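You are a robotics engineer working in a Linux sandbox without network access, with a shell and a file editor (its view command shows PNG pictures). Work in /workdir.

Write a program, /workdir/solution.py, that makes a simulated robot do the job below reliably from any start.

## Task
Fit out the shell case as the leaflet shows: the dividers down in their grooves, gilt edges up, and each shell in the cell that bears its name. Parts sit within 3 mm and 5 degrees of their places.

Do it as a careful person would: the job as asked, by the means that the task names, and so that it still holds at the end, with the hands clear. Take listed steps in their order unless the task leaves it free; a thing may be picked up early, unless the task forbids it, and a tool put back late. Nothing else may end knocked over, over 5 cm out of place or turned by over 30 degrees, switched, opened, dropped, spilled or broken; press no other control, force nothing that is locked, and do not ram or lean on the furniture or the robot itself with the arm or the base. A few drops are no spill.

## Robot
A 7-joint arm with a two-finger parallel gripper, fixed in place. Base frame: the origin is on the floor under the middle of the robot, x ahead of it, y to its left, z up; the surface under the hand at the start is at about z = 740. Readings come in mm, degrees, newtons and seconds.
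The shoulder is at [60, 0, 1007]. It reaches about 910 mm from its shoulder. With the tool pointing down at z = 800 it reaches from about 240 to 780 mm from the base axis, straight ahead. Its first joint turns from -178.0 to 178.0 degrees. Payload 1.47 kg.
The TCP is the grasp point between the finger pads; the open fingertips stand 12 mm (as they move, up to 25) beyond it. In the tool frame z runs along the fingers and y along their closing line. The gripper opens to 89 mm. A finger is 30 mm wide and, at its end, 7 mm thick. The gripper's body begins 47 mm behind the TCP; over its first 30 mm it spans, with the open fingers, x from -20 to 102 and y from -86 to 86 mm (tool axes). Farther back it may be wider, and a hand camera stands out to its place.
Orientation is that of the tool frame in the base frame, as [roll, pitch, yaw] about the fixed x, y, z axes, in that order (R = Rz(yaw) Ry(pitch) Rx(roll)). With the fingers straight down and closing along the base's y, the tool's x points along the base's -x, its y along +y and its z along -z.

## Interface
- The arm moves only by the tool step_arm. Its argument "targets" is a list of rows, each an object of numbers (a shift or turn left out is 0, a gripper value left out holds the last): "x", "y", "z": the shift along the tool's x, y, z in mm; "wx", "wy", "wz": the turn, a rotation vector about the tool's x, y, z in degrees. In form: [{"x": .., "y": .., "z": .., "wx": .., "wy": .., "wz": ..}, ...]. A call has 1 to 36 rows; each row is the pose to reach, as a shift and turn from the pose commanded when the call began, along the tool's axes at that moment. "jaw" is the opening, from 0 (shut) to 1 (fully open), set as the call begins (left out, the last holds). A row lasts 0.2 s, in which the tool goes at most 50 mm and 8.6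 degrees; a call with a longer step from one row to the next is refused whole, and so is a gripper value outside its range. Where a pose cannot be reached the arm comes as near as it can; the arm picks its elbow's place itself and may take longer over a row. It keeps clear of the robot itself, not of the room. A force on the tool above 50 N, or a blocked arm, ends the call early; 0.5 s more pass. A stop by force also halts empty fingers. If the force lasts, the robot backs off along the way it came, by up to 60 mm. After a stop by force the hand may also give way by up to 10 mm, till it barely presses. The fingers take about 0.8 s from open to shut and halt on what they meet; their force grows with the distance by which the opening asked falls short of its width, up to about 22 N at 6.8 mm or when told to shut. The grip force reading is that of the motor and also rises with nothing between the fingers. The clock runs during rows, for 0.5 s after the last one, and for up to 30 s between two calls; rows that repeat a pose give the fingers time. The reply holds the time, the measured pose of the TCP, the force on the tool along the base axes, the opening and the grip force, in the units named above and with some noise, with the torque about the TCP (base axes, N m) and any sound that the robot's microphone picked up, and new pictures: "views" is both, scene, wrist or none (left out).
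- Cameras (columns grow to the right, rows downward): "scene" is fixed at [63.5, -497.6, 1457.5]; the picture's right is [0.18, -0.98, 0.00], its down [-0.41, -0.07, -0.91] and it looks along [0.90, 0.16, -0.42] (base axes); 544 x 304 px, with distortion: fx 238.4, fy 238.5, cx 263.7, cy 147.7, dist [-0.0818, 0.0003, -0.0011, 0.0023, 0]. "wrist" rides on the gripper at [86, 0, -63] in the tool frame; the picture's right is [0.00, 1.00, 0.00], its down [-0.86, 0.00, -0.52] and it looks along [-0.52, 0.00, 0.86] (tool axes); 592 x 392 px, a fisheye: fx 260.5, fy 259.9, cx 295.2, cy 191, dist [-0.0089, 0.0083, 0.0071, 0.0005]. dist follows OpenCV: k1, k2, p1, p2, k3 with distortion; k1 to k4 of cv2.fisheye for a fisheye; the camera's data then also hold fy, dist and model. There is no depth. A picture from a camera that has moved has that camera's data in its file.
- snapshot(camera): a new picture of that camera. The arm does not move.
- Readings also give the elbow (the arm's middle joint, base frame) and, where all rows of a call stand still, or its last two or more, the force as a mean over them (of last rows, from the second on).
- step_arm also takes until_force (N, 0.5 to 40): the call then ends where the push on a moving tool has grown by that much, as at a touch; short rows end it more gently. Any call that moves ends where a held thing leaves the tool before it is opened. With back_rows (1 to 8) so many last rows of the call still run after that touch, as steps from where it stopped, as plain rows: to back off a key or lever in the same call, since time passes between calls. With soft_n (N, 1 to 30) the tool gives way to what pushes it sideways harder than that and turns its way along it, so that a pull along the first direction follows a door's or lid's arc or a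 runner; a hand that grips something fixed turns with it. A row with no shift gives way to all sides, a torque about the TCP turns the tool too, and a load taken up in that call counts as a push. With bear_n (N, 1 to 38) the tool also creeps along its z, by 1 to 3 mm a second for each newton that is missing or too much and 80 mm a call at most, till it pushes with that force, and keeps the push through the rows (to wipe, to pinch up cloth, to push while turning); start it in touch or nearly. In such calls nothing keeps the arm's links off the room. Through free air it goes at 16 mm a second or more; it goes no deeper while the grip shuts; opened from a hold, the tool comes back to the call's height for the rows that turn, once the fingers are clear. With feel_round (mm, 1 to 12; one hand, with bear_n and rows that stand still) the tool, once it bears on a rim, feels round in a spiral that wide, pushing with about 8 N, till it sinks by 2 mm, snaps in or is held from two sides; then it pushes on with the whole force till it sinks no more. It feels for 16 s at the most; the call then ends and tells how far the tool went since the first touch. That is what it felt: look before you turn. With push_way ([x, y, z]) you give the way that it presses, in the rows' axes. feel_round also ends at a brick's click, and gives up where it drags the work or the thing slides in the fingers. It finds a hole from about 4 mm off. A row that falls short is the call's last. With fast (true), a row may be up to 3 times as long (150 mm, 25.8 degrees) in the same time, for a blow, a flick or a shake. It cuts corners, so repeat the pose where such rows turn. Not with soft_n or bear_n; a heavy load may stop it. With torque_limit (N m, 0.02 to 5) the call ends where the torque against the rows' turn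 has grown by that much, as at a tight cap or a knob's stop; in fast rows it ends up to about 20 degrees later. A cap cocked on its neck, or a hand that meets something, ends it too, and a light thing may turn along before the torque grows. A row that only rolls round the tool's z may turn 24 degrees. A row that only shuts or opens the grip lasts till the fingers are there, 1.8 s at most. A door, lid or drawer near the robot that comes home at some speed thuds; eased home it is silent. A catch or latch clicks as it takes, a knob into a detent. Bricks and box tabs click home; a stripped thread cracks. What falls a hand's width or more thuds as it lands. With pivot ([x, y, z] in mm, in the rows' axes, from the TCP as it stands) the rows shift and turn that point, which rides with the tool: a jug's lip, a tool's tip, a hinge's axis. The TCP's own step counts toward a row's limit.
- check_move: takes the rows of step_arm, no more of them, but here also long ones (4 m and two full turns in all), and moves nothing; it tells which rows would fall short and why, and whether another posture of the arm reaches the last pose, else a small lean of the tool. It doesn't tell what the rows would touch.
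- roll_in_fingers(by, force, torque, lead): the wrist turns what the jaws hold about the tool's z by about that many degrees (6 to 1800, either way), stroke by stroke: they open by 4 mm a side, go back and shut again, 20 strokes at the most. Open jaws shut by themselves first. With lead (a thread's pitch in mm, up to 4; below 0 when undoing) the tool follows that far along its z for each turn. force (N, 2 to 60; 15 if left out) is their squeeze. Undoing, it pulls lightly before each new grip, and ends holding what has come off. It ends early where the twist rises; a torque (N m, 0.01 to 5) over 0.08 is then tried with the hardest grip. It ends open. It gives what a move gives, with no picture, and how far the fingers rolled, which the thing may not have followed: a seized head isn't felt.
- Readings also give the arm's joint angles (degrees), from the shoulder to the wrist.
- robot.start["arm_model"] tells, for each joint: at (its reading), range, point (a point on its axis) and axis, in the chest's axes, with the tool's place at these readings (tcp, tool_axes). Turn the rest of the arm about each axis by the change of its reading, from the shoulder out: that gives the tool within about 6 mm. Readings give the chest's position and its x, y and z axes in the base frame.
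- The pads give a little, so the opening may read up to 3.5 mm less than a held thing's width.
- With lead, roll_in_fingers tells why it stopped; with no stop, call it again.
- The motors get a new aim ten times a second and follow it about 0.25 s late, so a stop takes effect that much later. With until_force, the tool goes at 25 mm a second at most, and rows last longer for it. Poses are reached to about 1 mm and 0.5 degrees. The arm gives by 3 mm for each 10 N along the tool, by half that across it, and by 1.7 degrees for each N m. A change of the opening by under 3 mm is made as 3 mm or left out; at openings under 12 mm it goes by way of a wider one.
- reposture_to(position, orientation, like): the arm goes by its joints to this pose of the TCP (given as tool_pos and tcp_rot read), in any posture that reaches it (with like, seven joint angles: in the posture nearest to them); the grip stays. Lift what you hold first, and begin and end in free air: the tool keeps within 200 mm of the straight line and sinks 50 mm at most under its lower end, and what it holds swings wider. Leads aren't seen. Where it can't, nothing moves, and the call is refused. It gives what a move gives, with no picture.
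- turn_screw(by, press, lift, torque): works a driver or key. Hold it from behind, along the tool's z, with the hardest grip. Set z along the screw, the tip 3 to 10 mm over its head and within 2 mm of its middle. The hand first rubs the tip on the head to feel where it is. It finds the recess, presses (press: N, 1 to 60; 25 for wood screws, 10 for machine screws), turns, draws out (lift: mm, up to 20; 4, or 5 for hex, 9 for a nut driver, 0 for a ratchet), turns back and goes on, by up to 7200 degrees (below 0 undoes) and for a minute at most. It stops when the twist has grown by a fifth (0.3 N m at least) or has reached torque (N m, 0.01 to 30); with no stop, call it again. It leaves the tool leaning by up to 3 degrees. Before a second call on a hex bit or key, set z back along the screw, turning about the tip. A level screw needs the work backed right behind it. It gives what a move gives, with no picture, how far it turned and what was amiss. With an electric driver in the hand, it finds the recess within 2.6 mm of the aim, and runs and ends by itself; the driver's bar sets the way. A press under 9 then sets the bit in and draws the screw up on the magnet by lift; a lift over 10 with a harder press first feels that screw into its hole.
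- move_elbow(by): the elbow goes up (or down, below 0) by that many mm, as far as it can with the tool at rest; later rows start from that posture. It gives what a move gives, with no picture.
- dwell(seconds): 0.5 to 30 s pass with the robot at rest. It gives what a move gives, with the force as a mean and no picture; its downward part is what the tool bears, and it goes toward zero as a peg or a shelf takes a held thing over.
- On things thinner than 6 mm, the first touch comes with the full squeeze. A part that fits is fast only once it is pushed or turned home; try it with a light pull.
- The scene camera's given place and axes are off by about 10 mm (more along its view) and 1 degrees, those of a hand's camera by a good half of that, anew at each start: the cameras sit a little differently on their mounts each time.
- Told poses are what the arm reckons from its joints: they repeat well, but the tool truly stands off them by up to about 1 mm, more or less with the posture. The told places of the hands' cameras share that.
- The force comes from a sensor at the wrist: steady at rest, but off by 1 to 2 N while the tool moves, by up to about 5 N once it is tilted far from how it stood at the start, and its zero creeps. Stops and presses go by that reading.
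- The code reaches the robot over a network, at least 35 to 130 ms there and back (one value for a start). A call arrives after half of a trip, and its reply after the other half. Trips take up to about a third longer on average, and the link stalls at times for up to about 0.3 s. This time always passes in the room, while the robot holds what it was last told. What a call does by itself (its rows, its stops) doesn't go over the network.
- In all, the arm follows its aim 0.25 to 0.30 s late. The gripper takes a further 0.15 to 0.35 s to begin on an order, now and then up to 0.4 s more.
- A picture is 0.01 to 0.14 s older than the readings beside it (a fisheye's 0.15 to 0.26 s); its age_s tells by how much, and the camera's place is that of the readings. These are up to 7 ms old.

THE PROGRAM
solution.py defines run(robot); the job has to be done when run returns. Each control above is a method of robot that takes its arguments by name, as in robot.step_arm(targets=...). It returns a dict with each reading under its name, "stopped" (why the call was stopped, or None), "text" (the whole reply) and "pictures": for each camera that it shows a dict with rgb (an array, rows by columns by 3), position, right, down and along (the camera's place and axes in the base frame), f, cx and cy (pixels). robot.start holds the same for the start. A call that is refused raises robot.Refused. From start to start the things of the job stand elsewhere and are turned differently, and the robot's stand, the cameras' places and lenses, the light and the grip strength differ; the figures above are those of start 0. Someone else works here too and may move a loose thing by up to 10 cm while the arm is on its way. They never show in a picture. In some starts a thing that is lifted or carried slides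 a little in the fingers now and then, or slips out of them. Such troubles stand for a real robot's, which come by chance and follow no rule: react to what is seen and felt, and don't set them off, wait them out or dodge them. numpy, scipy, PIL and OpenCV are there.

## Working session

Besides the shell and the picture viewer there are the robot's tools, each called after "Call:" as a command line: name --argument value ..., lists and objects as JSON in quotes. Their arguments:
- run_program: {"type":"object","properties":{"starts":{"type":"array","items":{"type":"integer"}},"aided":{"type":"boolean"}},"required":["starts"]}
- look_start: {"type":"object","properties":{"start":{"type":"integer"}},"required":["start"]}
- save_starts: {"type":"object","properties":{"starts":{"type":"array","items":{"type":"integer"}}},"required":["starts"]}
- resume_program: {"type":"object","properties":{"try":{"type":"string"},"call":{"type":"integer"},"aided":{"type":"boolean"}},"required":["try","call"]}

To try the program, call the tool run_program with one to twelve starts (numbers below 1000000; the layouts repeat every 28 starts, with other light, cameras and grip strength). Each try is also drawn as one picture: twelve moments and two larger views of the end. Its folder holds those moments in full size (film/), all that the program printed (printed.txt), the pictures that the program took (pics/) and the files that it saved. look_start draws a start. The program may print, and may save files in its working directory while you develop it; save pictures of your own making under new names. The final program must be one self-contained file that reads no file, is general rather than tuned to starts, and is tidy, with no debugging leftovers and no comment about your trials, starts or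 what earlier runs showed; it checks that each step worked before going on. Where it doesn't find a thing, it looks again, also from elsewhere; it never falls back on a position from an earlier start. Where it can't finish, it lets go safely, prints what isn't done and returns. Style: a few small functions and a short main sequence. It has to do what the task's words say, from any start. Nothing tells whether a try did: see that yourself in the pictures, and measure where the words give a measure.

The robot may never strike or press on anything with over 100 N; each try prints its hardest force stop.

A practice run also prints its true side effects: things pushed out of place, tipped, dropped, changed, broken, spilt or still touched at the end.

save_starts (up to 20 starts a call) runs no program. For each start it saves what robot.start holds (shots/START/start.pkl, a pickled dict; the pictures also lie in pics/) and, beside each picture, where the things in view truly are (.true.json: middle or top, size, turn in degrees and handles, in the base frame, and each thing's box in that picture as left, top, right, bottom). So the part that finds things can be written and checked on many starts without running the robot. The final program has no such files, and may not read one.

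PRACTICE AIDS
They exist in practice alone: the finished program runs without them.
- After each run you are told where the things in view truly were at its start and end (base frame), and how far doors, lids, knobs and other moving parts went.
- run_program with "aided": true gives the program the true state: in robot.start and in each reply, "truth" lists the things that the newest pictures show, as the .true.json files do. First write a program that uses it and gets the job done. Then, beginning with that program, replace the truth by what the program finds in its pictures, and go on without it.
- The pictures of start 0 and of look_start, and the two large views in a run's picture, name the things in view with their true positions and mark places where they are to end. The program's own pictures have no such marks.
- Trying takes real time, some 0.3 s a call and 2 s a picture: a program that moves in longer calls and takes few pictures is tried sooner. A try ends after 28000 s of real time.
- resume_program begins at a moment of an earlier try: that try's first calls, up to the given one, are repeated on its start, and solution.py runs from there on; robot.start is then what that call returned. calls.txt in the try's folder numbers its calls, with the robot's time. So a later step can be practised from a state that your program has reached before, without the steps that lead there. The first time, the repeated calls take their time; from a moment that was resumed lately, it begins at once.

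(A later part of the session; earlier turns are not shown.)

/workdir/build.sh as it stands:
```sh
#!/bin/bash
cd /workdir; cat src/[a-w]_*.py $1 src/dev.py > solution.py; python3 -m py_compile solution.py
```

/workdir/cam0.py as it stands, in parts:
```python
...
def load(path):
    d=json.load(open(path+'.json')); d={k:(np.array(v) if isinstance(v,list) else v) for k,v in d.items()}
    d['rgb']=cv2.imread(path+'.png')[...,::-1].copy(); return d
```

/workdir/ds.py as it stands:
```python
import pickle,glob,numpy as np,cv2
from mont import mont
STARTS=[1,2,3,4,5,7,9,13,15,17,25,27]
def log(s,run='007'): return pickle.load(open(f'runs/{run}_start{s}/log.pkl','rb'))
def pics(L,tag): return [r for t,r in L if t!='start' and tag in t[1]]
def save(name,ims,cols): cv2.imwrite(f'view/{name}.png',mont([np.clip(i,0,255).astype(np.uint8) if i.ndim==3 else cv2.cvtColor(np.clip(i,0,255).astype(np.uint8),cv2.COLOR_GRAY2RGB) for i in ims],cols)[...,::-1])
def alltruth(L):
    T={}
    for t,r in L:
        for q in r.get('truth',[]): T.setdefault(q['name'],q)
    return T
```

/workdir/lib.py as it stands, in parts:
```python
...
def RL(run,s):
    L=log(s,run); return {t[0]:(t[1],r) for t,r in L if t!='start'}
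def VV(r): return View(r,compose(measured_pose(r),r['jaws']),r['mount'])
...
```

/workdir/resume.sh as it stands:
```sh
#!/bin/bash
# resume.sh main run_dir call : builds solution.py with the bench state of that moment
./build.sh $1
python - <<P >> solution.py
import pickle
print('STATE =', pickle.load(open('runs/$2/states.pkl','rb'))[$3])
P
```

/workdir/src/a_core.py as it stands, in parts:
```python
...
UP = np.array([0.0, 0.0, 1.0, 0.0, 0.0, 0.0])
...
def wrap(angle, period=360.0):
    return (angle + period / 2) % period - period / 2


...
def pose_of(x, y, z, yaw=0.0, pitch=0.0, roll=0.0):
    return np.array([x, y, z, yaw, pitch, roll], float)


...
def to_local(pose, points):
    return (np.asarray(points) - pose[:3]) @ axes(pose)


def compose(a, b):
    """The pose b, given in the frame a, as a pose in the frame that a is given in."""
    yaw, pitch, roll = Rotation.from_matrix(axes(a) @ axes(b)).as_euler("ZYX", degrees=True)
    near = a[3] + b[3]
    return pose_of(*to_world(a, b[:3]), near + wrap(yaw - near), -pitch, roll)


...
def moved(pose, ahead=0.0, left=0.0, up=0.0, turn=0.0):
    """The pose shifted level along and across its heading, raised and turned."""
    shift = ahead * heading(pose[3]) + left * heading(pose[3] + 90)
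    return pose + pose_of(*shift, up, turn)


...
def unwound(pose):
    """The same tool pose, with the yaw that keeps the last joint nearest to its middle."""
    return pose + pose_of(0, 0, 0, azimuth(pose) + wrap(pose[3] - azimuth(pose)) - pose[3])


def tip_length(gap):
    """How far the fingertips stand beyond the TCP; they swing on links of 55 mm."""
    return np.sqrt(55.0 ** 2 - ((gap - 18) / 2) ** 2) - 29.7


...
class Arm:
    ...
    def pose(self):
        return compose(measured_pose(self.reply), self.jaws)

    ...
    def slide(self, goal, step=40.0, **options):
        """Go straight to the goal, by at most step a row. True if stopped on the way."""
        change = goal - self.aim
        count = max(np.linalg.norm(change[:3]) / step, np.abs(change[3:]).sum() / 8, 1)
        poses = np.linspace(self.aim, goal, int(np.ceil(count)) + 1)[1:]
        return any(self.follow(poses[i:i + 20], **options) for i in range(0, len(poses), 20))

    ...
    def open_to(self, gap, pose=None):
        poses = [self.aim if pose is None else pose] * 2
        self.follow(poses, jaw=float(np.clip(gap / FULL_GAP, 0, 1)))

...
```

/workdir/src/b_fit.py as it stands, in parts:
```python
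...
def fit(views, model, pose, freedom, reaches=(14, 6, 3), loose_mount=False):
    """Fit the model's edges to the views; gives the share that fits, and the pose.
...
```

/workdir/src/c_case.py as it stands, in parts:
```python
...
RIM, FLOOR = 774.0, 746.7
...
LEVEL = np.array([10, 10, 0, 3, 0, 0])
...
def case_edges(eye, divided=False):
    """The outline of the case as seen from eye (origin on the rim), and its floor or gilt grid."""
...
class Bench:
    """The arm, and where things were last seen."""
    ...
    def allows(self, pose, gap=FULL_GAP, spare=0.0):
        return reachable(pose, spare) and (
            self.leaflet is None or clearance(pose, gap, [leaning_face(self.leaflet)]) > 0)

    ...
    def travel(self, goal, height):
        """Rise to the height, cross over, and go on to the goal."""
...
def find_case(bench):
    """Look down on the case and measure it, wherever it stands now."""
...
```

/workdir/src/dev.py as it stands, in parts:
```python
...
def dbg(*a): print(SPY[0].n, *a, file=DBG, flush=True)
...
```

```bash
cd /workdir && cat src/e_shellsee.py
```

```text
# ---------------------------------------------------------------- the shells

def arc(half_x, half_y, angles, x=0.0, y=0.0):
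    return heading(np.array(angles)).T * [half_x, half_y] + [x, y]


def mirrored(*half):
    return np.r_[half, np.array(half[::-1]) * [1, -1]]


def fivefold(*points):
    return np.concatenate([np.array(points) @ [heading(a), heading(a + 90)] for a in range(0, 360, 72)])


class Shell:
    """A kind of shell, in the frame in which the leaflet shows it.

    Level is the height of its outline. Where the outline fits in several turns, the light marks
    (or dark ones, with a contrast of -1) tell them apart.
    """

    def __init__(self, name, cell, colour, height, level, outline, turns=1, marks=(), contrast=1):
        self.name, self.cell, self.height, self.level = name, CELL * cell, height, level
        self.turns, self.marks, self.contrast = turns, np.array(marks), contrast
        self.colour = np.float32(colour)
        ring = np.r_[outline, outline[:1]]
        along = np.r_[0, np.cumsum(np.linalg.norm(np.diff(ring, axis=0), axis=1))]
        steps = np.linspace(0, along[-1], 72, endpoint=False)
        self.outline = np.c_[tuple(np.interp(steps, along, ring[:, i]) for i in (0, 1)) + (0 * steps,)]
        self.inward = unit(np.cross(UP[:3], np.gradient(self.outline, axis=0)))
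        self.inward *= -np.sign(np.sum(self.inward * self.outline))
        length, width = np.ptp(self.outline[:, :2], axis=0)
        self.slender, self.wide = length > 1.3 * width, width > 48
        self.holds = (72, 108, 252, 288) if name == "starfish" else (0, 180) if self.slender else (90, 270)
        self.waist = -13 if name == "turret" else -99
        self.hover = min(level - 3.5, 2.5) if level > 3 else -0.8
        self.paint = paint(tint(self.colour), (0.12 + 0.2 * (name == "starfish"), 0.13, 0.6))

    def pattern(self, like):
        body = np.concatenate([self.outline * size for size in (0.3, 0.55, 0.7, 0.85)])
        return [(like, 1, body), (like, -0.7, self.outline - 4 * self.inward)]

    def against(self, ground):
        """A function that tells the shell (1) from this ground (0), in light or shadow."""
        way = unit(self.colour - (self.colour @ unit(ground)) * unit(ground))
        full = min(0.7 * unit(self.colour) @ way, 0.28)
        return lambda rgb: np.clip(rgb @ way / (np.linalg.norm(rgb, axis=-1) + 20) / full, 0, 1)


ROUND = range(0, 360, 10)
SHELLS = [
    Shell("scallop", (-1, 1), (220, 148, 160), 15, 2, mirrored(
        (24.3, 14.7), (18, 15), (15.3, 13), (2, 27.3), (-6, 26.8), (-13.7, 23.3), (-20.2, 16.3),
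        (-23.7, 8), (-24.5, 1))[:, ::-1]),
    Shell("whelk", (0, 1), (205, 142, 80), 27, 13, mirrored(
        (-29.3, 0.7), (-12, 6.7), (3.5, 14), (12.5, 15), (16, 11), (20, 10), (29.3, 0.5))),
    Shell("cockle", (1, 1), (165, 149, 111), 19, 3, arc(21.9, 23.9, ROUND), 360, np.concatenate(
        [arc(21.8 * f, 23.9 * f, np.arange(3, 360, 12), y=10.7 * (1 - f))
         for f in np.arange(0.35, 0.83, 0.05)])),
    Shell("cowrie", (-1, 0), (88, 58, 44), 20, 8, mirrored(
        (-23.7, 3), (-21, 8.5), (-15.3, 12.7), (-7, 15.3), (2, 15), (13.3, 12), (19.3, 8), (23.8, 2)),
        2, [(-19.3, 5.3), (8.5, 9), (8.4, 0), (-15.2, 6.7), (13.8, 7.1), (-1.9, 6.5), (-7.9, -1.9)]),
    Shell("starfish", (0, 0), (155, 42, 32), 14, 3, fivefold((21.3, -4), (27.5, 0), (21.3, 4), (10.2, 7.4)),
          5, [(-13.9, 11.6), (14.1, 0.4), (4.5, -8.1), (-12.4, 5.8), (8.2, -1.9), (-0.7, 8.1), (8.8, -16.4)]),
    Shell("moon snail", (1, 0), (160, 176, 190), 21, 6, arc(19.9, 19.9, ROUND), 360, np.r_[
        arc(15.2, 15.2, range(86, 168, 4)), arc(10.1, 10.1, range(232, 360, 8), x=1.9)], -1),
    Shell("turret", (-1, -1), (210, 203, 128), 18, 9, mirrored(
        (-31.5, 1), (-30.3, 3.3), (-26.5, 5.3), (-23.5, 9.3), (-20.5, 10.3), (18, 3.5), (31.5, 0.7))),
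    Shell("urchin", (0, -1), (135, 172, 128), 22, 8, arc(20.9, 20.9, ROUND), 360, np.r_[
        fivefold(*np.concatenate([arc(r, r, (3, 21)) for r in (11, 15)])),
        [(14.9, 11.1), (-0.7, -18.9), (18.4, -3.7), (1.6, 7.7), (-5.1, -17.2), (11.7, -6.9),
         (-14.4, -7.2), (7, 11.6)]]),
    Shell("olive", (1, -1), (122, 100, 165), 20, 10, mirrored(
        (-25.8, 1), (-24.3, 3.7), (-16.7, 8), (-3.5, 10.5), (8, 11), (15.7, 9), (18.5, 5), (25.8, 0.5))),
]


def settle(view, shell, solid, pose):
    """Lay the outline evenly on the edge of the solid patch; gives the share that fits, and pose."""
    soft = cv2.GaussianBlur(solid(view.colours(grid(pose, 44, 44, 0.5))), (0, 0), 2.6)

    def misses(change):
        places = (to_world(pose_of(*change[:2], 0, change[2]), shell.outline)[:, 1::-1] + 44) * 2
        return np.r_[ndimage.map_coordinates(soft, places.T, order=1) - 0.6 - change[3], change / 50]

    best = optimize.least_squares(misses, np.zeros(4), loss="cauchy", f_scale=0.12)
    even = (np.abs(best.fun[:-4]) < 0.17).mean() * (abs(best.x[3]) < 0.36)
    return even, moved(pose, *best.x[:2], turn=best.x[2])


def turn_by_marks(view, shell, pose):
    """Of the turns that the outline allows, the one in which the shell's marks show best."""
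    dome = grid(np.zeros(6), 32, 32, 0.25)
    bulge = 1 - np.sum((dome[..., :2] / shell.outline[:, :2].max(axis=0)) ** 2, axis=-1)
    dome[..., 2] = (shell.height - shell.level) * np.sqrt(np.maximum(bulge, 0))
    shade = np.log(view.colours(to_world(pose, dome))[..., 1] + 12)
    detail = cv2.GaussianBlur(shade, (0, 0), 1.5) - cv2.GaussianBlur(shade, (0, 0), 8)
    turns = np.arange(0, 360, 360 / shell.turns)
    marks = np.stack([shell.marks @ [heading(turn), heading(turn + 90)] for turn in turns])
    scores = [shell.contrast * sample(detail, (marks + shift[:2] + 32) * 4).mean(axis=1)
              for shift in patch(0.3, 0.3, step=0.3)]
    return moved(pose, turn=turns[np.max(scores, axis=0).argmax()])


def measure_shell(view, shell, near, reach=16):
    """The shell's pose, if it lies near there; near is at the height of what it lies on."""
    score, pose = search(view, shell.pattern(shell.paint), near + shell.level * UP, (reach, reach),
                         2, range(0, 360, 15))
    around = view.colours(grid(pose, 36, 36, 3)).reshape(-1, 3)
    solid = shell.against(np.average(around, axis=0, weights=CLOTH(around) + FELT(around) + 1e-9))
    rims = [(solid, side, shell.outline + 1.5 * side * shell.inward) for side in (1, -1)]
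    pose = search(view, shell.pattern(solid) + rims, pose, (10, 10), 0.5, range(0, 360, 4))[1]
    share, pose = settle(view, shell, solid, pose)
    if shell.turns > 1:
        pose = turn_by_marks(view, shell, pose)
    return score, share, pose - shell.level * UP


def spot_shell(view, shell, allowed=None):
    pattern = shell.pattern(shell.paint) + [(CLOTH, 0.5, border(38, 38))]
    area, half = WHOLE_TABLE
    return search(view, pattern, area - 25 * UP, half, 3, range(0, 360 // shell.turns, 20), allowed)
```

```bash
cd /workdir && cat src/f_shellmove.py src/x_main.py src/dev.py
```

```text
# ---------------------------------------------------------------- moving the shells

LAY = -4.0
PLAY = 4.0


def shell_place(case, shell, lay=LAY):
    """Where the leaflet shows the shell: in the middle of its cell, a little below the name."""
    middle = (shell.outline.min(axis=0) + shell.outline.max(axis=0)) / 2
    return compose(case, pose_of(shell.cell[0] - middle[0], shell.cell[1] + lay, FLOOR - RIM))


class Grip:
    """A hold on a shell: the tool's pose in the shell's frame, with the tips on the ground.

    A slender shell that is taken askew turns square to the fingers as they close.
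    """

    def __init__(self, shell, turn, pitch):
        square = pose_of(0, 0, 0, 180 * round(turn / 180) if shell.slender else turn)
        spots = to_local(square, shell.outline[shell.outline[:, 0] > shell.waist])
        right, left = spots[spots[:, 1].argmin()], spots[spots[:, 1].argmax()]
        spread, (ahead, aside, _) = abs(left[0] - right[0]), (left + right) / 2
        behind = min(shell.level / np.tan(np.radians(2 * pitch + 0.01)), 15)
        slack = max(min(behind - 8 - spread / 2, abs(ahead)), 0)
        if shell.waist > -30:
            ahead, slack = (shell.waist + 15) * heading(square[3])[0], 0
        middle = moved(square, ahead - slack * np.sign(ahead), aside, turn=turn - square[3])
        spots = to_local(middle, shell.outline)
        self.skew, self.width = abs(turn - square[3]), left[1] - right[1]
        self.span = 2 * np.abs(spots[np.abs(spots[:, 0]) < 22, 1]).max()
        self.sound = self.skew <= 54 and spread <= 2 * behind + 3
        self.pose = compose(moved(middle, -behind) + pose_of(0, 0, 0, 0, pitch),
                            pose_of(15, 0, tip_length(self.width)))

    def on(self, pose):
        return unwound(compose(pose, self.pose))


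def first_clear(start, end, gap, obstacles, margin=0.5):
    """The first pose on the way from start to end at which the hand is clear; or None."""
    poses = np.linspace(start, end, int(2 * np.linalg.norm((end - start)[:3])) + 2)
    return next((pose for pose in poses if clearance(pose, gap, obstacles) > margin), None)


def surroundings(bench, shell):
    """Everything that the hand has to keep off while it handles this shell."""
    others = [box(pose, *np.abs(other.outline[:, :2]).max(axis=0) + 1, other.height)
              for other, pose in bench.shells.items()
              if other is not shell and not in_case(bench.case, pose[:3])]
    return walls(bench.case) + others + [box(bench.rack_middle, 90, 100, 15)]


def opening(bench, shell, pose, grip):
    """How wide the fingers can be as they come down for this grip; None if they cannot come."""
    tool, obstacles = grip.on(pose), surroundings(bench, shell)
    if all(bench.allows(tool + up * UP, grip.span + 10) for up in (0, 50)):
        for room in (10, 7, 4):
            if all(clearance(tool + up * UP, grip.span + room, obstacles) > room / 5 - 0.7
                   for up in (0, 15, 30)):
                return grip.span + room
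    return None


def entry(bench, shell, grip):
    """The lowest tool pose in the shell's cell at which the fingers can let go; or None."""
    tool = grip.on(shell_place(bench.case, shell, -1 if shell.slender else -2.5))
    tool = first_clear(tool, tool + (30 if shell.wide else 0) * UP, grip.width + PLAY,
                       walls(bench.case), 0.3)
    if tool is not None and all(bench.allows(tool + up * UP, grip.width) for up in (0, 40)):
        return tool
    return None


def direct_grip(bench, shell, pose):
    """A grip that takes the shell from this pose straight to its place; or None."""
    for pitch in (0, 10, 20):
        grips = [Grip(shell, turn, pitch) for turn in shell.holds]
        grips = [grip for grip in grips if grip.sound and opening(bench, shell, pose, grip)
                 and entry(bench, shell, grip) is not None]
        if grips:
            return min(grips, key=lambda grip: abs(wrap(grip.on(pose)[3] - azimuth(pose))))
    return None


def spare_grips(bench, shell, pose):
    """All grips that can take the shell from this pose, the surest first."""
    grips = [(pitch, Grip(shell, turn, pitch))
             for turn in range(0, 360, 18) for pitch in range(0, 51, 10)]
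    grips.sort(key=lambda item: item[0] + 1.5 * item[1].skew)
    return (grip for _, grip in grips if grip.sound and opening(bench, shell, pose, grip))


def take_shell(bench, shell, pose, grip):
    """Feel for the ground on both sides of the shell, grip it and lift it over the case's rim."""
    arm, tool, gap = bench.arm, grip.on(pose), opening(bench, shell, pose, grip)
    shorter = (tip_length(grip.width) - tip_length(gap)) * np.cos(np.radians(tool[4]))
    arm.open_to(gap)
    bench.travel(tool + 35 * UP, RIM + 40)
    ground = arm.feel_down(tool - shorter * UP, 3)
    if ground > 2:
        raise Trouble(f"the fingers came down on something by the {shell.name}")
    arm.go(tool + (ground + shell.hover) * UP)
    close_on(bench, grip.width - 9, f"the {shell.name}")
    dbg('  took', shell.name, 'turn', grip.pose[3], 'pitch', round(grip.pose[4]), 'w', round(grip.width, 1), 'open', round(gap, 1), 'gap', arm.gap, 'ground', round(ground, 1), arm.reply['force'])
    arm.go(tool + 48 * UP, 10)
    if not arm.holding:
        raise Trouble(f"the {shell.name} slipped out")


def come_free(arm, rest):
    """Withdraw from a cell, but not while a finger leans on a divider and would lift it."""
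    for _ in range(3):
        push = (arm.force - rest) @ axes(arm.aim)[:, 1]
        if abs(push) < 0.8:
            break
        dbg('  unload', round(push, 1))
        arm.slide(moved(arm.aim, left=0.5 * np.sign(push)))
    withdraw(arm)


def lay_in_cell(bench, shell, grip):
    """Lay the held shell in its place, or let it go as low over it as the fingers fit."""
    arm = bench.arm
    for _ in range(3):
        tool = entry(bench, shell, grip)
        if tool is None:
            break
        bench.travel(grip.on(shell_place(bench.case, shell)) + 42 * UP, 0)
        before = bench.case
        if not sees_case(bench, arm.look()):
            find_case(bench)
            continue
        tool, place = entry(bench, shell, grip), grip.on(shell_place(bench.case, shell))
        if tool is None:
            break
        bench.shells[shell] = shell_place(bench.case, shell)
        arm.go(np.r_[tool[:2], place[2] + 36, tool[3:]])
        rest, height = arm.force, arm.feel_down(tool, 0 if shell.wide else 3)
        dbg('  laid', 'case', (bench.case - before)[[0, 1, 3]], 'drop', round(tool[2] - place[2], 1), 'met', round(height, 1), arm.reply['force'], arm.gap)
        if height > 5:
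            raise Trouble(f"the {shell.name} does not go into its cell")
        tool = tool + height * UP
        place = np.r_[place[:2], tool[2:]]
        if not shell.wide:
            holding, leaving = (first_clear(place, tool, arm.gap + play, walls(bench.case), 0.2)
                                for play in (0, PLAY))
            arm.go(tool if holding is None else holding)
            tool = tool if leaving is None else leaving
        arm.open_to(arm.gap + PLAY, tool)
        return come_free(arm, rest)
    raise Trouble(f"the cell of the {shell.name} is out of reach")


def free_spots(bench, shell, view):
    """Bare places on the table, well within reach, the nearest to the shell first."""
    spots = [pose_of(*(SHOULDER[:2] + out * heading(way)), TABLE)
             for out in range(360, 601, 40) for way in range(-40, 41, 5)]
    taken = [pose for other, pose in bench.shells.items() if other is not shell]
    for spot in sorted(spots, key=lambda spot: distance(spot, bench.shells[shell])):
        around = grid(spot, 45, 45, 5)
        if (all(distance(spot, pose) > 80 for pose in taken) and not in_case(bench.case, spot[:3], 70)
                and np.mean(CLOTH(view.colours(around)) * view.sees(around) > 0.3) > 0.97):
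            yield spot


def restage(bench, shell, pose):
    """Lay the shell on a bare place, turned so that it can be taken straight to its cell."""
    arm, yaw = bench.arm, bench.case[3]
    view = bench.look_down(pose_of(*(SHOULDER[:2] + 480 * heading(azimuth(pose))), 0), 280)
    spots = list(itertools.islice(free_spots(bench, shell, view), 5))
    for grip in spare_grips(bench, shell, pose):
        for spot, turn in itertools.product(spots, sorted(range(-180, 180, 30), key=abs)):
            goal = moved(spot, turn=pose[3] + turn)
            square = moved(goal, turn=wrap(grip.pose[3], 180) * shell.slender)
            if opening(bench, shell, goal, grip) and all(
                    direct_grip(bench, shell, moved(square, turn=t)) for t in (-25, 0, 25)):
                take_shell(bench, shell, pose, grip)
                bench.travel(grip.on(goal) + 48 * UP, 0)
                bench.shells[shell] = goal
                arm.feel_down(grip.on(goal), 3)
                arm.open_to(arm.gap + 8)
                return withdraw(arm)
    raise Trouble(f"there is no way to take hold of the {shell.name}")


def pinches(bench, shell, pose, goal):
    """Ways to draw the shell to the goal by its flanks: worth, gap, width, first and last pose."""
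    off, obstacles = compose(inverse(pose), goal), walls(bench.case)
    twist, shift = np.clip(wrap(off[3]), -30, 30), np.hypot(*off[:2])
    for turn in range(0, 360, 180 if shell.slender else 18):
        grip = Grip(shell, turn, 0)
        ends = [grip.on(pose), grip.on(np.r_[goal[:3], pose[3] + twist, 0, 0])]
        ends[1][3] = ends[0][3] + twist
        gap = next((gap for gap in np.arange(grip.width + 8, 5, -1)
                    if all(clearance(end, gap, obstacles) > 1 for end in ends)), 0)
        if gap and all(bench.allows(end + up * UP, gap) for end in ends for up in (0, 40)):
            along = abs(heading(turn + 90) @ off[:2]) / max(shift, abs(twist), 1)
            yield min(gap / grip.width, 1.1) + 0.4 * along, gap, grip.width, *ends


def draw_shell(bench, shell, pose, goal):
    """Pinch the shell in its cell as low down as the fingers fit, and draw it to the goal."""
    arm, ways = bench.arm, list(pinches(bench, shell, pose, goal))
    if not ways:
        raise Trouble(f"the {shell.name} cannot be reached in its cell")
    _, gap, width, start, end = best_of(ways)
    arm.open_to(gap)
    bench.travel(start + 32 * UP, RIM + 40)
    rest = arm.force
    arm.slide(start - 2 * UP, 1.5, until_force=2.5)
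    height = arm.pose[2] - start[2]
    if height < shell.height + 2:
        down = (height - 0.5) * UP if height > 2 else max(shell.hover, 0) * UP
        arm.open_to(min(gap, width - 2) - 4, start + down)
        f = arm.force - rest, arm.gap, arm.reply['grip_force']
        arm.follow(np.linspace(start, end, 9)[1:] + down)
        dbg('  draw', 'turn', round(wrap(start[3] - pose[3])), 'gap', round(gap, 1), round(width, 1), 'h', round(height, 1), *f, arm.force - rest)
        arm.open_to(min(arm.gap + PLAY, gap))
    else: dbg('  draw blocked', height)
    come_free(arm, rest)


def survey(bench, shells):
    """Look over the table from all stations, and note where each of the shells shows best."""
    views = [bench.look_from(pose) for pose in STATIONS]
    for shell in shells:
        spot = best_of(spot_shell(view, shell, lambda points: ~in_case(bench.case, points))
                       for view in views)[1]
        bench.shells[shell] = pose_of(*spot[:2], TABLE)


def locate_shell(bench, shell):
    """Measure the shell where it was last seen; if it is not there, look for it all over."""
    bench.arm.open_to(FULL_GAP)
    for attempt in range(3):
        near = bench.shells[shell]
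        view = bench.look_down(near, 170)
        if in_case(bench.case, near[:3], 60) and not sees_case(bench, view):
            dbg('  case unseen')
            before, _ = bench.case, find_case(bench)
            if in_case(before, near[:3]):
                near = compose(bench.case, compose(inverse(before), near))
            view = bench.look_down(near, 170)
        score, share, pose = measure_shell(view, shell, near)
        dbg(' see', shell.name, round(score, 2), round(share, 2), pose[:4])
        if score > 0.2 and share > 0.6:
            bench.shells[shell] = pose
            return pose
        survey(bench, [shell])
    raise Trouble(f"the {shell.name} is not to be seen")


def place_shell(bench, shell):
    """Move the shell until it is seen in its place. True if it was there already."""
    for moves in range(7):
        pose = locate_shell(bench, shell)
        off = compose(inverse(shell_place(bench.case, shell)), pose)
        inside = in_case(bench.case, pose[:3])
        if inside: dbg('OFF', shell.name, off[:2], round(wrap(off[3]), 1))
        if np.hypot(*off[:2]) < 2 + 0.1 * moves and abs(wrap(off[3])) < 2.7 + 0.3 * moves:
            return moves == 0
        grip = np.hypot(*off[:2]) > 25 and direct_grip(bench, shell, pose)
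        if grip:
            take_shell(bench, shell, pose, grip)
            lay_in_cell(bench, shell, grip)
        elif np.hypot(*off[:2]) < 25:
            draw_shell(bench, shell, pose, shell_place(bench.case, shell))
        else:
            dbg(' restage', shell.name)
            restage(bench, shell, pose)
    raise Trouble(f"the {shell.name} does not stay in its place")


# ---------------------------------------------------------------- the job

def attempt(bench, step, *arguments, tries=3):
    """Run a step, anew after any trouble. Gives its result; raises the last trouble."""
    for left in reversed(range(tries)):
        try:
            return step(bench, *arguments)
        except Trouble as trouble:
            dbg('TROUBLE', trouble)
            let_go(bench)
            if not left:
                raise


def get_bearings(bench):
    views = [bench.look_from(pose) for pose in STATIONS[:2]][::-1]
    bench.leaflet = bench.seek("the leaflet", spot_leaflet, views=views)
    bench.case = bench.seek("the case", spot_case, views=views)
    calibrate(bench)


def run(robot):
    bench = Bench(robot)
    attempt(bench, get_bearings)
    for index in range(len(GROOVES)):
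        attempt(bench, fit_divider, index)
    bench.divided = True
    survey(bench, SHELLS)
    for shell in SHELLS:
        try:
            attempt(bench, place_shell, shell, tries=2)
        except Trouble as trouble:
            print("Not done:", trouble)
    bench.arm.open_to(FULL_GAP)
    find_case(bench)

# ---- development hooks
import pickle, traceback
LOG = []
np.set_printoptions(precision=1, suppress=True, linewidth=200)
DBG = open('dbg.txt', 'w')
SPY = []
def dbg(*a): print(SPY[0].n, *a, file=DBG, flush=True)
KNOWN={'stopped','text','t','tool_pos','tcp_rot','force','ft_torque','finger_gap','grip_force','joint angles','elbow','chest position','chest axes','pictures','truth','mean force',"joints allow a turn about the tool's z of",'arm_model'}
class Spy:
    def __init__(s, robot):
        s._r = robot; s.start = robot.start; s.Refused = robot.Refused; s.n = 0; s.out = open('calls_log.txt', 'w')
        LOG.append(('start', robot.start)); SPY[:] = [s]
    def __getattr__(s, name):
        f = getattr(s._r, name)
        def g(**kw):
            import sys
            fr = sys._getframe(1).f_locals
            r = f(**kw); s.n += 1
            st = [x.name for x in traceback.extract_stack()[:-1] if x.name not in ('follow', 'g', 'go', 'slide', '<genexpr>')]
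            st = st[len(st) - st[::-1].index('run'):] if 'run' in st else st
            if 'tool_pos' in r:
                print(s.n, r['t'], '>'.join(st[-3:]), np.round(measured_pose(r), 1).tolist(), 'e', (np.round(compose(measured_pose(r), fr['self'].jaws) - fr['poses'][-1], 1)[:4].tolist() if 'poses' in fr else ''), 'F', r['force'], r['ft_torque'], 'g', r['finger_gap'], r['grip_force'], 'j', [round(j) for j in r['joint angles']], {k: v for k, v in kw.items() if k not in ('targets', 'views')}, (r['stopped'] or '')[:60], [(k[:40], str(v)[:90]) for k, v in r.items() if k not in KNOWN and not k.startswith('stopped')] or '', file=s.out, flush=True)
            if BENCH: STATES[s.n] = state_of(BENCH[0])
            if r.get('pictures'): LOG.append(((s.n, st), dict(r, mount=fr['self'].mount.copy(), jaws=fr['self'].jaws.copy())))
            return r
        return g
BENCH, STATES = [], {}
_init = Bench.__init__
def _bench_init(self, robot):
    _init(self, robot); BENCH[:] = [self]
    if 'STATE' in globals():
        for k, v in STATE.items():
            if k == 'shells': self.shells = {q: np.array(v[q.name]) for q in SHELLS if q.name in v}
            elif k in ('mount', 'jaws'): setattr(self.arm, k, np.array(v))
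            else: setattr(self, k, np.array(v) if isinstance(v, list) else v)
        self.arm.aim = self.arm.pose
Bench.__init__ = _bench_init
def state_of(b):
    L = lambda v: np.round(v, 3).tolist() if isinstance(v, (np.ndarray, np.floating)) else v
    d = {k: L(v) for k, v in vars(b).items() if k not in ('arm', 'shells')}
    return dict(d, mount=L(b.arm.mount), jaws=L(b.arm.jaws), shells={q.name: L(v) for q, v in b.shells.items()})
_run = run
def run(robot):
    try:
        _run(Spy(robot))
    finally:
        pickle.dump(LOG, open('log.pkl', 'wb')); pickle.dump(STATES, open('states.pkl', 'wb'))
```

```bash
cd /workdir; cat src/x_nudge.py; ls runs | tail -20; cat runs/015_*/dbg.txt | head -90
```

```text
def see(bench, shell):
    bench.arm.open_to(FULL_GAP)
    near = shell_place(bench.case, shell)
    view = bench.look_down(near, 170)
    ok = sees_case(bench, view)
    score, share, pose = measure_shell(view, shell, near)
    off = compose(inverse(shell_place(bench.case, shell)), pose); off[3] = wrap(off[3])
    return pose, off[[0, 1, 3]], (ok, round(score, 2), round(share, 2))

def run(robot):
    bench = Bench(robot)
    find_case(bench)
    S = {s.name.split()[0]: s for s in SHELLS}
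    last = None
    for name, *args in TESTS:
        shell = S[name]
        if last != name: pose, off, q = see(bench, shell)
        last = name
        try: draw_shell(bench, shell, pose, moved(shell_place(bench.case, shell), args[0], args[1], turn=args[2]))
        except Trouble as t: dbg(t)
        pose, off2, q = see(bench, shell)
        dbg(name, 'from', off, 'to', args, 'got', off2, '' if q[0] and q[2] > .7 else q, [(t['centre'], t['yaw']) for t in bench.arm.reply.get('truth', []) if name in t['name']])
        off = off2

TESTS = [(n, *a) for n in ('turret', 'starfish', 'cockle', 'scallop', 'olive', 'moon', 'urchin') for a in ((0, 0, 0), (2.5, -2.5, 0), (0, 0, 0), (0, 0, 9), (0, 0, 0))]
007_start27
007_start3
007_start4
007_start5
007_start7
007_start9
008_start1
009_start2
010_start2
011_start1
012_start1
012_start4
012_start5
012_start7
013_start1
013_start4
013_start5
013_start7
014_start5
015_start5
16   draw turn 0 gap 20.8 17.8 h -0.7 [-0.5 -0.2  0. ] 16.8 19.1 [-0.7 -0.4  0.5]
24 turret from [-1.2 -1.4 -9.1] to [0, 0, 0] got [ 0.2  0.1 -2.8]  [([576.0, 345.0, 755.0], 177.0)]
31   draw turn 0 gap 21.8 17.8 h -0.9 [-0.1  0.1 -0.2] 16.8 19.3 [-0.1  0.   0. ]
39 turret from [ 0.2  0.1 -2.8] to [2.5, -2.5, 0] got [ 1.5 -1.4 -3.1]  [([575.0, 347.0, 755.0], 177.0)]
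46   draw turn 0 gap 22.8 17.8 h -1.2 [ 0.1  0.  -0.1] 16.8 18.0 [ 0.  -0.2  0. ]
54 turret from [ 1.5 -1.4 -3.1] to [0, 0, 0] got [ 0.4  1.1 -1.8]  [([576.0, 344.0, 755.0], 178.0)]
61   draw turn 0 gap 24.8 17.8 h -0.9 [-0.4 -0.2  0.1] 16.8 18.2 [-0.5 -0.2  0.2]
69 turret from [ 0.4  1.1 -1.8] to [0, 0, 9] got [-0.3  2.4  9.2]  [([577.0, 343.0, 755.0], -171.0)]
77   draw turn 0 gap 25.8 17.8 h -1.2 [0.1 0.5 0. ] 16.8 18.3 [0.3 0.2 0.1]
85 turret from [-0.3  2.4  9.2] to [0, 0, 0] got [-0.8  1.2 -2.5]  [([577.0, 344.0, 755.0], 178.0)]
94   draw blocked 20.549943648526664
100 starfish from [ 0.1 -2.1 18.5] to [0, 0, 0] got [ 0.1 -2.2 18.5]  [([495.0, 278.0, 753.0], -161.0)]
104   draw blocked 20.451965854743094
110 starfish from [ 0.1 -2.2 18.5] to [2.5, -2.5, 0] got [ 0.1 -2.1 18.6]  [([495.0, 278.0, 753.0], -161.0)]
114   draw blocked 20.751965854743162
120 starfish from [ 0.1 -2.1 18.6] to [0, 0, 0] got [ 0.1 -2.2 18.5]  [([495.0, 278.0, 753.0], -161.0)]
124   draw blocked 19.630462875708645
130 starfish from [ 0.1 -2.2 18.5] to [0, 0, 9] got [ 0.1 -2.1 18.5]  [([495.0, 278.0, 753.0], -161.0)]
134   draw blocked 20.649943639286676
140 starfish from [ 0.1 -2.1 18.5] to [0, 0, 0] got [ 0.  -2.2 18.4]  [([495.0, 278.0, 753.0], -161.0)]
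153   draw turn 72 gap 44.1 44.1 h 18.6 [-0.2 -0.3 -0.1] 38.3 0.0 [-0.3  0.  -0.1]
160 cockle from [-0.3  1.8 -1.4] to [0, 0, 0] got [-0.3  1.9 -1.4]  [([414.0, 205.0, 756.0], -180.0)]
166   draw turn -108 gap 39.1 44.1 h 5.8 [-1.2 -1.2  4.6] 37.6 19.2 [ 1.8 -2.1  3.7]
173 cockle from [-0.3  1.9 -1.4] to [2.5, -2.5, 0] got [ 1.7 -1.7 -0.6]  [([412.0, 209.0, 756.0], -179.0)]
179   draw turn 72 gap 41.1 44.1 h 6.5 [-0.3  1.1  2.2] 37.6 1.5 [-1.   1.5  2.8]
186 cockle from [ 1.7 -1.7 -0.6] to [0, 0, 0] got [-1.2  0.1  0.3]  [([415.0, 207.0, 756.0], -179.0)]
192   draw turn 90 gap 44.8 43.8 h 19.1 [ 0.6 -1.4  2.6] 38.3 0.5 [0.5 0.1 0. ]
199 cockle from [-1.2  0.1  0.3] to [0, 0, 9] got [-1.2  0.1  0.1]  [([415.0, 207.0, 756.0], -179.0)]
205   draw turn 90 gap 44.8 43.8 h 19.1 [0.  0.  0.1] 38.3 0.1 [0.1 0.  0. ]
212 cockle from [-1.2  0.1  0.1] to [0, 0, 0] got [-1.1  0.1 -0.5]  [([415.0, 207.0, 756.0], -179.0)]
226   draw turn 54 gap 44.7 52.7 h 6.3 [-0.6 -0.1  0.4] 41.2 0.6 [ 0.4 -0.2  0.5]
234 scallop from [-0.5  0.1  2.4] to [0, 0, 0] got [-0.9 -0.1 -0.5]  [([577.0, 208.0, 753.0], 180.0)]
238   draw blocked 20.0328722681636
244 scallop from [-0.9 -0.1 -0.5] to [2.5, -2.5, 0] got [-1.  -0.2 -0.5]  [([577.0, 208.0, 753.0], 180.0)]
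248   draw blocked 20.48768989742473
254 scallop from [-1.  -0.2 -0.5] to [0, 0, 0] got [-0.9 -0.2 -0.6]  [([577.0, 208.0, 753.0], 180.0)]
258   draw blocked 20.687689897424775
264 scallop from [-0.9 -0.2 -0.6] to [0, 0, 9] got [-0.9 -0.2 -0.5]  [([577.0, 208.0, 753.0], 180.0)]
268   draw blocked 20.791734322177717
274 scallop from [-0.9 -0.2 -0.5] to [0, 0, 0] got [-1.  -0.2 -0.3]  [([577.0, 208.0, 753.0], 180.0)]
288   draw turn 0 gap 26.0 22.0 h -0.9 [-0.4 -0.2  0. ] 20.5 18.8 [-0.2 -0.2  0.2]
295 olive from [-0.6 -0.4 -0. ] to [0, 0, 0] got [0.6 1.8 1.9]  [([413.0, 343.0, 756.0], -178.0)]
302   draw turn 0 gap 22.0 22.0 h -0.8 [ 0.  -0.2 -0.1] 20.5 17.9 [ 0.   0.1 -0.1]
309 olive from [0.6 1.8 1.9] to [2.5, -2.5, 0] got [ 2.2 -0.7  1.6]  [([411.0, 346.0, 756.0], -178.0)]
316   draw turn 0 gap 25.0 22.0 h -0.9 [0.2 0.  0.1] 20.5 18.7 [0.1 0.  0. ]
323 olive from [ 2.2 -0.7  1.6] to [0, 0, 0] got [0.  1.3 2.5]  [([413.0, 344.0, 756.0], -177.0)]
330   draw turn 0 gap 25.0 22.0 h -0.9 [0.4 0.  0. ] 20.5 18.4 [0.2 0.  0. ]
338 olive from [0.  1.3 2.5] to [0, 0, 9] got [0.2 2.  9.7]  [([413.0, 343.0, 756.0], -170.0)]
346   draw turn 0 gap 27.0 22.0 h -1.2 [ 0.  -0.4  0. ] 20.1 18.0 [-0.2 -0.3  0. ]
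353 olive from [0.2 2.  9.7] to [0, 0, 0] got [0.4 1.5 2.3]  [([413.0, 344.0, 756.0], -177.0)]
367   draw turn 108 gap 42.8 39.8 h -1.3 [-0.1  0.1 -0.3] 39.3 19.6 [ 0.   0.1 -0.1]
374 moon from [ 0.8  1.1 -1.9] to [0, 0, 0] got [-1.5 -0.4  1.3]  [([415.0, 277.0, 756.0], -177.0)]
380   draw turn 90 gap 41.8 39.8 h 19.2 [0.  0.1 0.1] 34.0 0.0 [ 0.1 -0.1  0. ]
387 moon from [-1.5 -0.4  1.3] to [2.5, -2.5, 0] got [-1.4 -0.5  2.6]  [([415.0, 277.0, 756.0], -177.0)]
393   draw turn 90 gap 43.8 39.8 h 19.0 [ 0.  -0.2 -0.1] 34.0 0.0 [ 0.2  0.  -0.2]
400 moon from [-1.4 -0.5  2.6] to [0, 0, 0] got [-1.2 -0.5  2.6]  [([415.0, 277.0, 756.0], -177.0)]
406   draw turn 90 gap 43.8 39.8 h 18.7 [0.2 0.  0. ] 34.0 0.1 [ 0.3 -0.2 -0.1]
413 moon from [-1.2 -0.5  2.6] to [0, 0, 9] got [-1.1 -0.4  1.7]  [([415.0, 277.0, 756.0], -177.0)]
419   draw turn 90 gap 44.8 39.8 h 18.9 [0.1 0.2 0. ] 33.3 0.1 [ 0.  -0.1  0. ]
426 moon from [-1.1 -0.4  1.7] to [0, 0, 0] got [-1.2 -0.5  1.8]  [([415.0, 277.0, 756.0], -177.0)]
439   draw turn 108 gap 43.8 41.8 h 15.5 [0.1 0.  0.2] 36.0 0.0 [ 0.  -0.1  0. ]
446 urchin from [0.9 1.6 0.6] to [0, 0, 0] got [0.9 1.5 0.2]  [([494.0, 344.0, 757.0], -180.0)]
453   draw turn 72 gap 39.8 41.8 h 8.5 [-0.7  0.8  1.8] 36.3 1.1 [ 0.8 -0.5  1.8]
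461 urchin from [0.9 1.5 0.2] to [2.5, -2.5, 0] got [ 0.3 -1.5  0.9]  [([495.0, 347.0, 757.0], -179.0)]
468   draw turn 72 gap 44.8 41.8 h 14.1 [ 0.   0.3 -0.1] 36.0 0.0 [0.  0.3 0. ]
476 urchin from [ 0.3 -1.5  0.9] to [0, 0, 0] got [-0.3 -1.4  0.6]  [([495.0, 347.0, 757.0], -179.0)]
482   draw turn 90 gap 45.8 41.8 h 19.0 [ 0.2 -0.5 -0.1] 35.6 0.1 [ 0.2 -0.5 -0.2]
489 urchin from [-0.3 -1.4  0.6] to [0, 0, 9] got [-0.2 -1.4  0.9]  [([495.0, 347.0, 757.0], -179.0)]
495   draw turn 108 gap 44.8 41.8 h 18.1 [0.  0.  0.1] 36.0 0.1 [0.1 0.2 0. ]
502 urchin from [-0.2 -1.4  0.9] to [0, 0, 0] got [-0.1 -1.5  1.1]  [([495.0, 347.0, 757.0], -179.0)]
```

View /workdir/start0/pics/000_wrist.png

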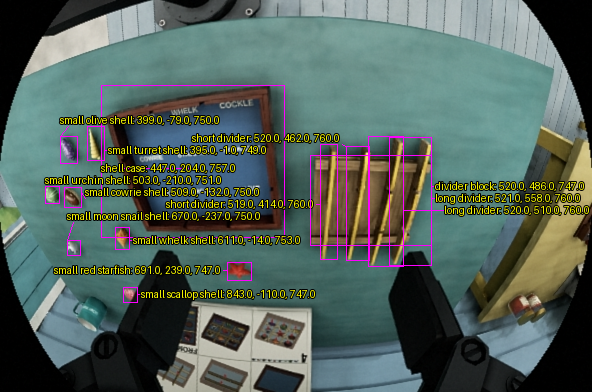

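```bash
cd /workdir && cat > src/x_prof.py <<'E'

def run(robot):
    bench = Bench(robot)
    find_case(bench)
    arm, case = bench.arm, bench.case
    dbg('case', case, 'jaws', arm.jaws)
    arm.open_to(24)
    base = None
    for turn in (0, 20, 45):
      for side in (1, -1):
        # wall at x=-118 (side -1) and divider at x=-43.5 (side +1)
        out = []
        for d in ((8, 10, 11, 12, 13, 14, 15, 16, 17, 18) if turn == 0 else (10, 12, 13, 14, 15, 16, 17, 18, 19, 20)):
            face = -43.5 if side > 0 else -118
            # d: distance of the inner face's middle from the wall
            x = face - side * (d + arm.gap / 2 * np.cos(np.radians(turn)))
            tool = unwound(compose(case, pose_of(x, 0, FLOOR - RIM + tip_length(arm.gap), 90 + turn)))
            if not bench.allows(tool, 24): tool = unwound(moved(tool, turn=180))
            bench.travel(tool + 31 * UP, 0 if out else RIM + 40)
            rest = arm.force
            arm.slide(tool + 1 * UP, 1.5, until_force=2.5)
            p = to_local(case, arm.pose[:3])
            out.append((round(side * (face - p[0]) - arm.gap / 2 * np.cos(np.radians(turn)), 1), round(RIM - (arm.pose[2] - tip_length(arm.gap)), 1)))
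            arm.slide(tool + 31 * UP)
        dbg('turn', turn, 'side', side, 'yaw', round(wrap(tool[3] - case[3])), 'gap', arm.gap, [tuple(map(float, o)) for o in out])
E
./resume.sh src/x_prof.py 013_start5 736; grep -n "^8[7-9] \|^9[0-4] \|^37[6-9] \|^380 " runs/015_start5/calls_log.txt | cut -c1-220
```

```text
87:87 1315.4 look_down>look_from>travel [519.8, 307.6, 849.7, 33.9, 14.8, -0.1] e [-0.5, -1.0, -0.3, 0.1] F [-0.6, 0.4, 0.1] [-0.07, -0.09, -0.03] g 88.8 0.1 j [19, 17, 15, 122, -9, 27, 6] {}  
88:88 1316.6 look_down>look_from>travel [441.4, 240.2, 850.0, 32.2, 15.2, -0.1] e [-0.1, -0.7, 0.0, 0.1] F [-1.1, 0.6, 0.6] [-0.11, -0.13, -0.03] g 88.8 0.1 j [15, -1, 17, 145, 0, 20, 0] {}  
89:89 1317.4 look_down>look_from>travel [441.5, 240.2, 826.6, 32.2, 15.0, -0.1] e [0.0, -0.7, -0.3, 0.1] F [-0.7, 0.6, 0.6] [-0.1, -0.09, -0.03] g 88.8 0.1 j [15, 3, 16, 145, -3, 16, 2] {}  
90:90 1318.4 look_down>look_from>look [441.4, 240.3, 826.9, 32.2, 15.1, -0.1] e [-0.1, -0.4, 0.1, 0.1] F [-0.7, 0.5, 0.5] [-0.1, -0.09, -0.02] g 88.8 0.1 j [15, 3, 16, 145, -3, 16, 2] {}  
91:91 1321.2 draw_shell>open_to [441.4, 240.3, 826.9, 32.2, 15.1, -0.1] e [-0.1, -0.4, 0.1, 0.1] F [-0.7, 0.6, 0.6] [-0.1, -0.08, -0.03] g 40.9 0.1 j [15, 3, 16, 145, -3, 16, 2] {'jaw': 0.4620021939177283}  
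92:92 1325.4 draw_shell>travel [499.4, 275.3, 814.6, -89.3, -0.2, 0.1] e [-0.0, -0.7, 0.6, -0.1] F [-0.5, 0.0, 0.4] [-0.02, -0.08, 0.0] g 40.9 0.1 j [30, 21, 2, 117, -1, 42, 122] {}  
93:93 1326.2 draw_shell>travel [499.7, 276.0, 801.6, -89.1, -0.2, 0.0] e [0.3, -0.0, 0.2, 0.1] F [-0.2, 0.1, 0.4] [-0.01, -0.06, 0.01] g 40.9 0.0 j [30, 22, 2, 117, -1, 40, 122] {}  
94:94 1328.8 draw_shell [499.7, 275.7, 790.0, -89.1, -0.2, 0.1] e [0.3, -0.3, 18.1, 0.1] F [-0.6, 0.0, 0.9] [-0.01, -0.09, 0.0] g 40.9 0.1 j [30, 24, 2, 117, -1, 39, 122] {'until_force': 2.5} stopped in row 10: the force
376:376 1852.1 draw_shell>travel [417.7, 275.7, 814.1, -88.4, -0.3, -0.1] e [0.0, -0.4, 0.1, -0.0] F [-0.6, 0.2, 0.5] [-0.06, -0.1, 0.03] g 41.9 0.0 j [22, 11, 15, 132, -4, 38, 129] {}  
377:377 1852.9 draw_shell>travel [417.9, 275.9, 803.3, -88.3, -0.3, -0.2] e [0.2, -0.2, 0.4, 0.1] F [-0.6, 0.0, 0.4] [-0.02, -0.11, 0.04] g 41.9 0.1 j [22, 12, 15, 132, -5, 36, 130] {}  
378:378 1855.6 draw_shell [418.2, 275.7, 790.1, -88.3, -0.3, -0.1] e [0.5, -0.4, 16.7, 0.1] F [-0.6, 0.0, 0.9] [-0.03, -0.11, 0.04] g 41.9 0.0 j [23, 14, 15, 132, -6, 34, 130] {'until_force': 2.5} stopped in row 11: the 
379:379 1856.6 draw_shell>open_to [417.0, 275.6, 789.1, -88.3, 0.1, 0.2] e [-0.7, -0.5, -0.5, 0.1] F [-0.6, 0.1, 0.5] [-0.04, -0.09, 0.03] g 34.0 0.0 j [23, 14, 14, 133, -7, 34, 131] {'jaw': 0.37977528089887636}  
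380:380 1858.8 draw_shell [413.9, 278.0, 789.2, -89.9, 0.1, 0.2] e [0.3, -0.1, -0.4, -0.2] F [-0.5, -0.1, 0.4] [-0.01, -0.09, 0.03] g 34.0 0.1 j [24, 14, 14, 133, -7, 34, 133] {}  
```

Call:
resume_program --try "013_start5" --call 736

```text
start 5: the program ran to its end; ended at 1488 s after 215 calls; force stops 0; side effects: none; picture: runs/016_start5/film.png
truly, at the start (base frame, mm): shell case middle [495.0, 272.0, 757.0], turned -180.0 degrees; long divider middle [440.0, 593.0, 760.0], turned -3.0 degrees; long divider middle [437.0, 545.0, 760.0], turned -3.0 degrees; short divider middle [435.0, 498.0, 760.0], turned -3.0 degrees; short divider middle [432.0, 450.0, 760.0], turned -3.0 degrees; small scallop shell middle [470.0, -87.0, 747.0], turned -52.0 degrees; small whelk shell middle [678.0, 197.0, 753.0], turned -118.0 degrees; small cockle shell middle [643.0, 48.0, 750.0], turned 84.0 degrees; small cowrie shell middle [383.0, 10.0, 750.0], turned -73.0 degrees; small red starfish middle [750.0, -18.0, 747.0], turned 170.0 degrees; small moon snail shell middle [555.0, 23.0, 750.0], turned 80.0 degrees; small turret shell middle [703.0, 98.0, 749.0], turned 86.0 degrees; small urchin shell middle [566.0, -166.0, 751.0], turned 41.0 degrees; small olive shell middle [441.0, 87.0, 750.0], turned -111.0 degrees; divider block middle [436.0, 522.0, 747.0], turned -3.0 degrees; shell case leaflet middle [888.0, 267.0, 873.0], turned -90.0 degrees
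truly, at the end (base frame, mm): shell case middle [494.0, 272.0, 757.0], turned -180.0 degrees; long divider middle [494.0, 238.0, 760.0], turned -180.0 degrees; long divider middle [494.0, 307.0, 760.0], turned 0.0 degrees; short divider middle [454.0, 272.0, 760.0], turned 90.0 degrees; short divider middle [535.0, 272.0, 760.0], turned 90.0 degrees; small scallop shell middle [576.0, 208.0, 753.0], turned -178.0 degrees; small whelk shell middle [678.0, 196.0, 753.0], turned -118.0 degrees; small cockle shell middle [414.0, 205.0, 756.0], turned -180.0 degrees; small cowrie shell middle [383.0, 10.0, 750.0], turned -73.0 degrees; small red starfish middle [494.0, 278.0, 753.0], turned -161.0 degrees; small moon snail shell middle [413.0, 275.0, 756.0], turned -180.0 degrees; small turret shell middle [577.0, 347.0, 755.0], turned 171.0 degrees; small urchin shell middle [494.0, 344.0, 757.0], turned -180.0 degrees; small olive shell middle [414.0, 345.0, 756.0], turned -180.0 degrees; shell case leaflet middle [888.0, 267.0, 873.0], turned -90.0 degrees; divider block middle [436.0, 520.0, 747.0], turned -3.0 degrees
```

```bash
cd /workdir && cat runs/016_start5/dbg.txt
```

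```text
5 case [495.9 271.5 774.  180.4  -0.    0. ] jaws [ 0.  -1.2  0.   0.   0.   0. ]
42 turn 0 side 1 yaw 90 gap 24.1 [(8.5, 7.9), (10.1, 7.9), (11.3, 26.4), (12.2, 25.8), (13.0, 26.1), (14.3, 26.4), (15.0, 26.0), (15.8, 26.5), (16.9, 26.6), (17.6, 26.1)]
74 turn 0 side -1 yaw 90 gap 24.4 [(7.9, 0.4), (9.7, 1.8), (10.8, 8.2), (11.8, 8.2), (12.8, 8.0), (13.8, 8.0), (14.6, 8.0), (15.6, 8.0), (16.9, 26.6), (17.8, 26.4)]
112 turn 20 side 1 yaw 110 gap 24.1 [(10.4, 8.2), (12.9, 16.5), (13.3, 25.4), (14.1, 25.8), (15.0, 26.3), (16.0, 26.1), (17.0, 26.1), (18.4, 25.8), (19.4, 26.3), (19.4, 26.2)]
146 turn 20 side -1 yaw 110 gap 24.1 [(9.7, 0.3), (12.5, 0.3), (12.8, 0.4), (14.5, 1.6), (15.1, 8.1), (16.2, 8.3), (16.9, 8.7), (17.9, 10.6), (18.9, 25.6), (19.8, 25.9)]
182 turn 45 side 1 yaw 135 gap 24.1 [(10.1, 0.1), (12.4, 1.4), (12.7, 26.0), (13.1, 26.0), (14.9, 26.0), (16.1, 26.6), (17.1, 26.1), (18.1, 26.1), (18.5, 26.5), (20.0, 25.9)]
215 turn 45 side -1 yaw 135 gap 24.1 [(10.0, 0.1), (11.9, 0.0), (13.2, 0.4), (14.0, 0.4), (14.6, 0.2), (16.1, 0.3), (17.2, 0.6), (18.2, 2.0), (19.6, 26.3), (19.9, 26.8)]
```

```bash
cd /workdir && cat lib.py | head -60; cat > t.py <<'E'
from lib import *
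import pickle
st = pickle.load(open('runs/013_start5/states.pkl','rb'))
print(st[736])
case0 = np.array(st[736]['case'])
for run in ('015',):
    L = RL(run, 5)
    for k, r in L[1:24]:
        v = VV(r)
        share, c = fit([v], lambda e: case_edges(e, True), case0, LEVEL)
        print(k[0], np.round(v.tool,0), round(share,2), np.round(c[[0,1,3]],2), [ (t['centre'],t['yaw']) for t in r.get('truth',[]) if t['name']=='shell case'])
E
python t.py
```

```text
import glob
for f in sorted(glob.glob('src/[a-w]_*.py')): exec(compile(open(f).read(),f,'exec'))
from ds import *
np.set_printoptions(precision=2,suppress=True,linewidth=200)
Z=np.zeros(6)
def tpose(r,name,z=None):
    t=[q for q in r['truth'] if name in q['name']][0]
    return pose_of(*t['centre'][:2],t['centre'][2] if z is None else z,t['yaw'])
def V(r,mount): return View(r,measured_pose(r),mount)
def dbg(*a): print(*a)
def RL(run,s):
    L=log(s,run); return {t[0]:(t[1],r) for t,r in L if t!='start'}
def VV(r): return View(r,compose(measured_pose(r),r['jaws']),r['mount'])
def draw(v,pts,col=(255,0,0),im=None,k=2):
    if im is None: im=cv2.resize(np.clip(v.rgb,0,255).astype(np.uint8),None,fx=k,fy=k,interpolation=cv2.INTER_CUBIC)
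    for p in v.project(np.array(pts)): cv2.circle(im,(int(round((p[0]+.5)*k-.5)),int(round((p[1]+.5)*k-.5))),1,col,-1)
    return im
{'case': [495.97493393436287, 271.52618372964895, 774.0, 180.31235925781485, -0.0, 0.0], 'leaflet': [793.0, 271.0, 740.0, 0.0, 0.0, 0.0], 'mount': [-3.6630353072786996, -6.052767353115421, -3.823374223088223, 0.024897548949121533, 0.58226992095328, -0.29831872781606666], 'jaws': [0.0, -1.1586464621612151, 0.0, 0.0, 0.0, 0.0], 'divided': True, 'rack_middle': [0, 900, 740, 0, 0, 0], 'shells': {}}Traceback (most recent call last):
  File "/workdir/t.py", line 8, in <module>
    for k, r in L[1:24]:
                ~^^^^^^
KeyError: slice(1, 24, None)
```

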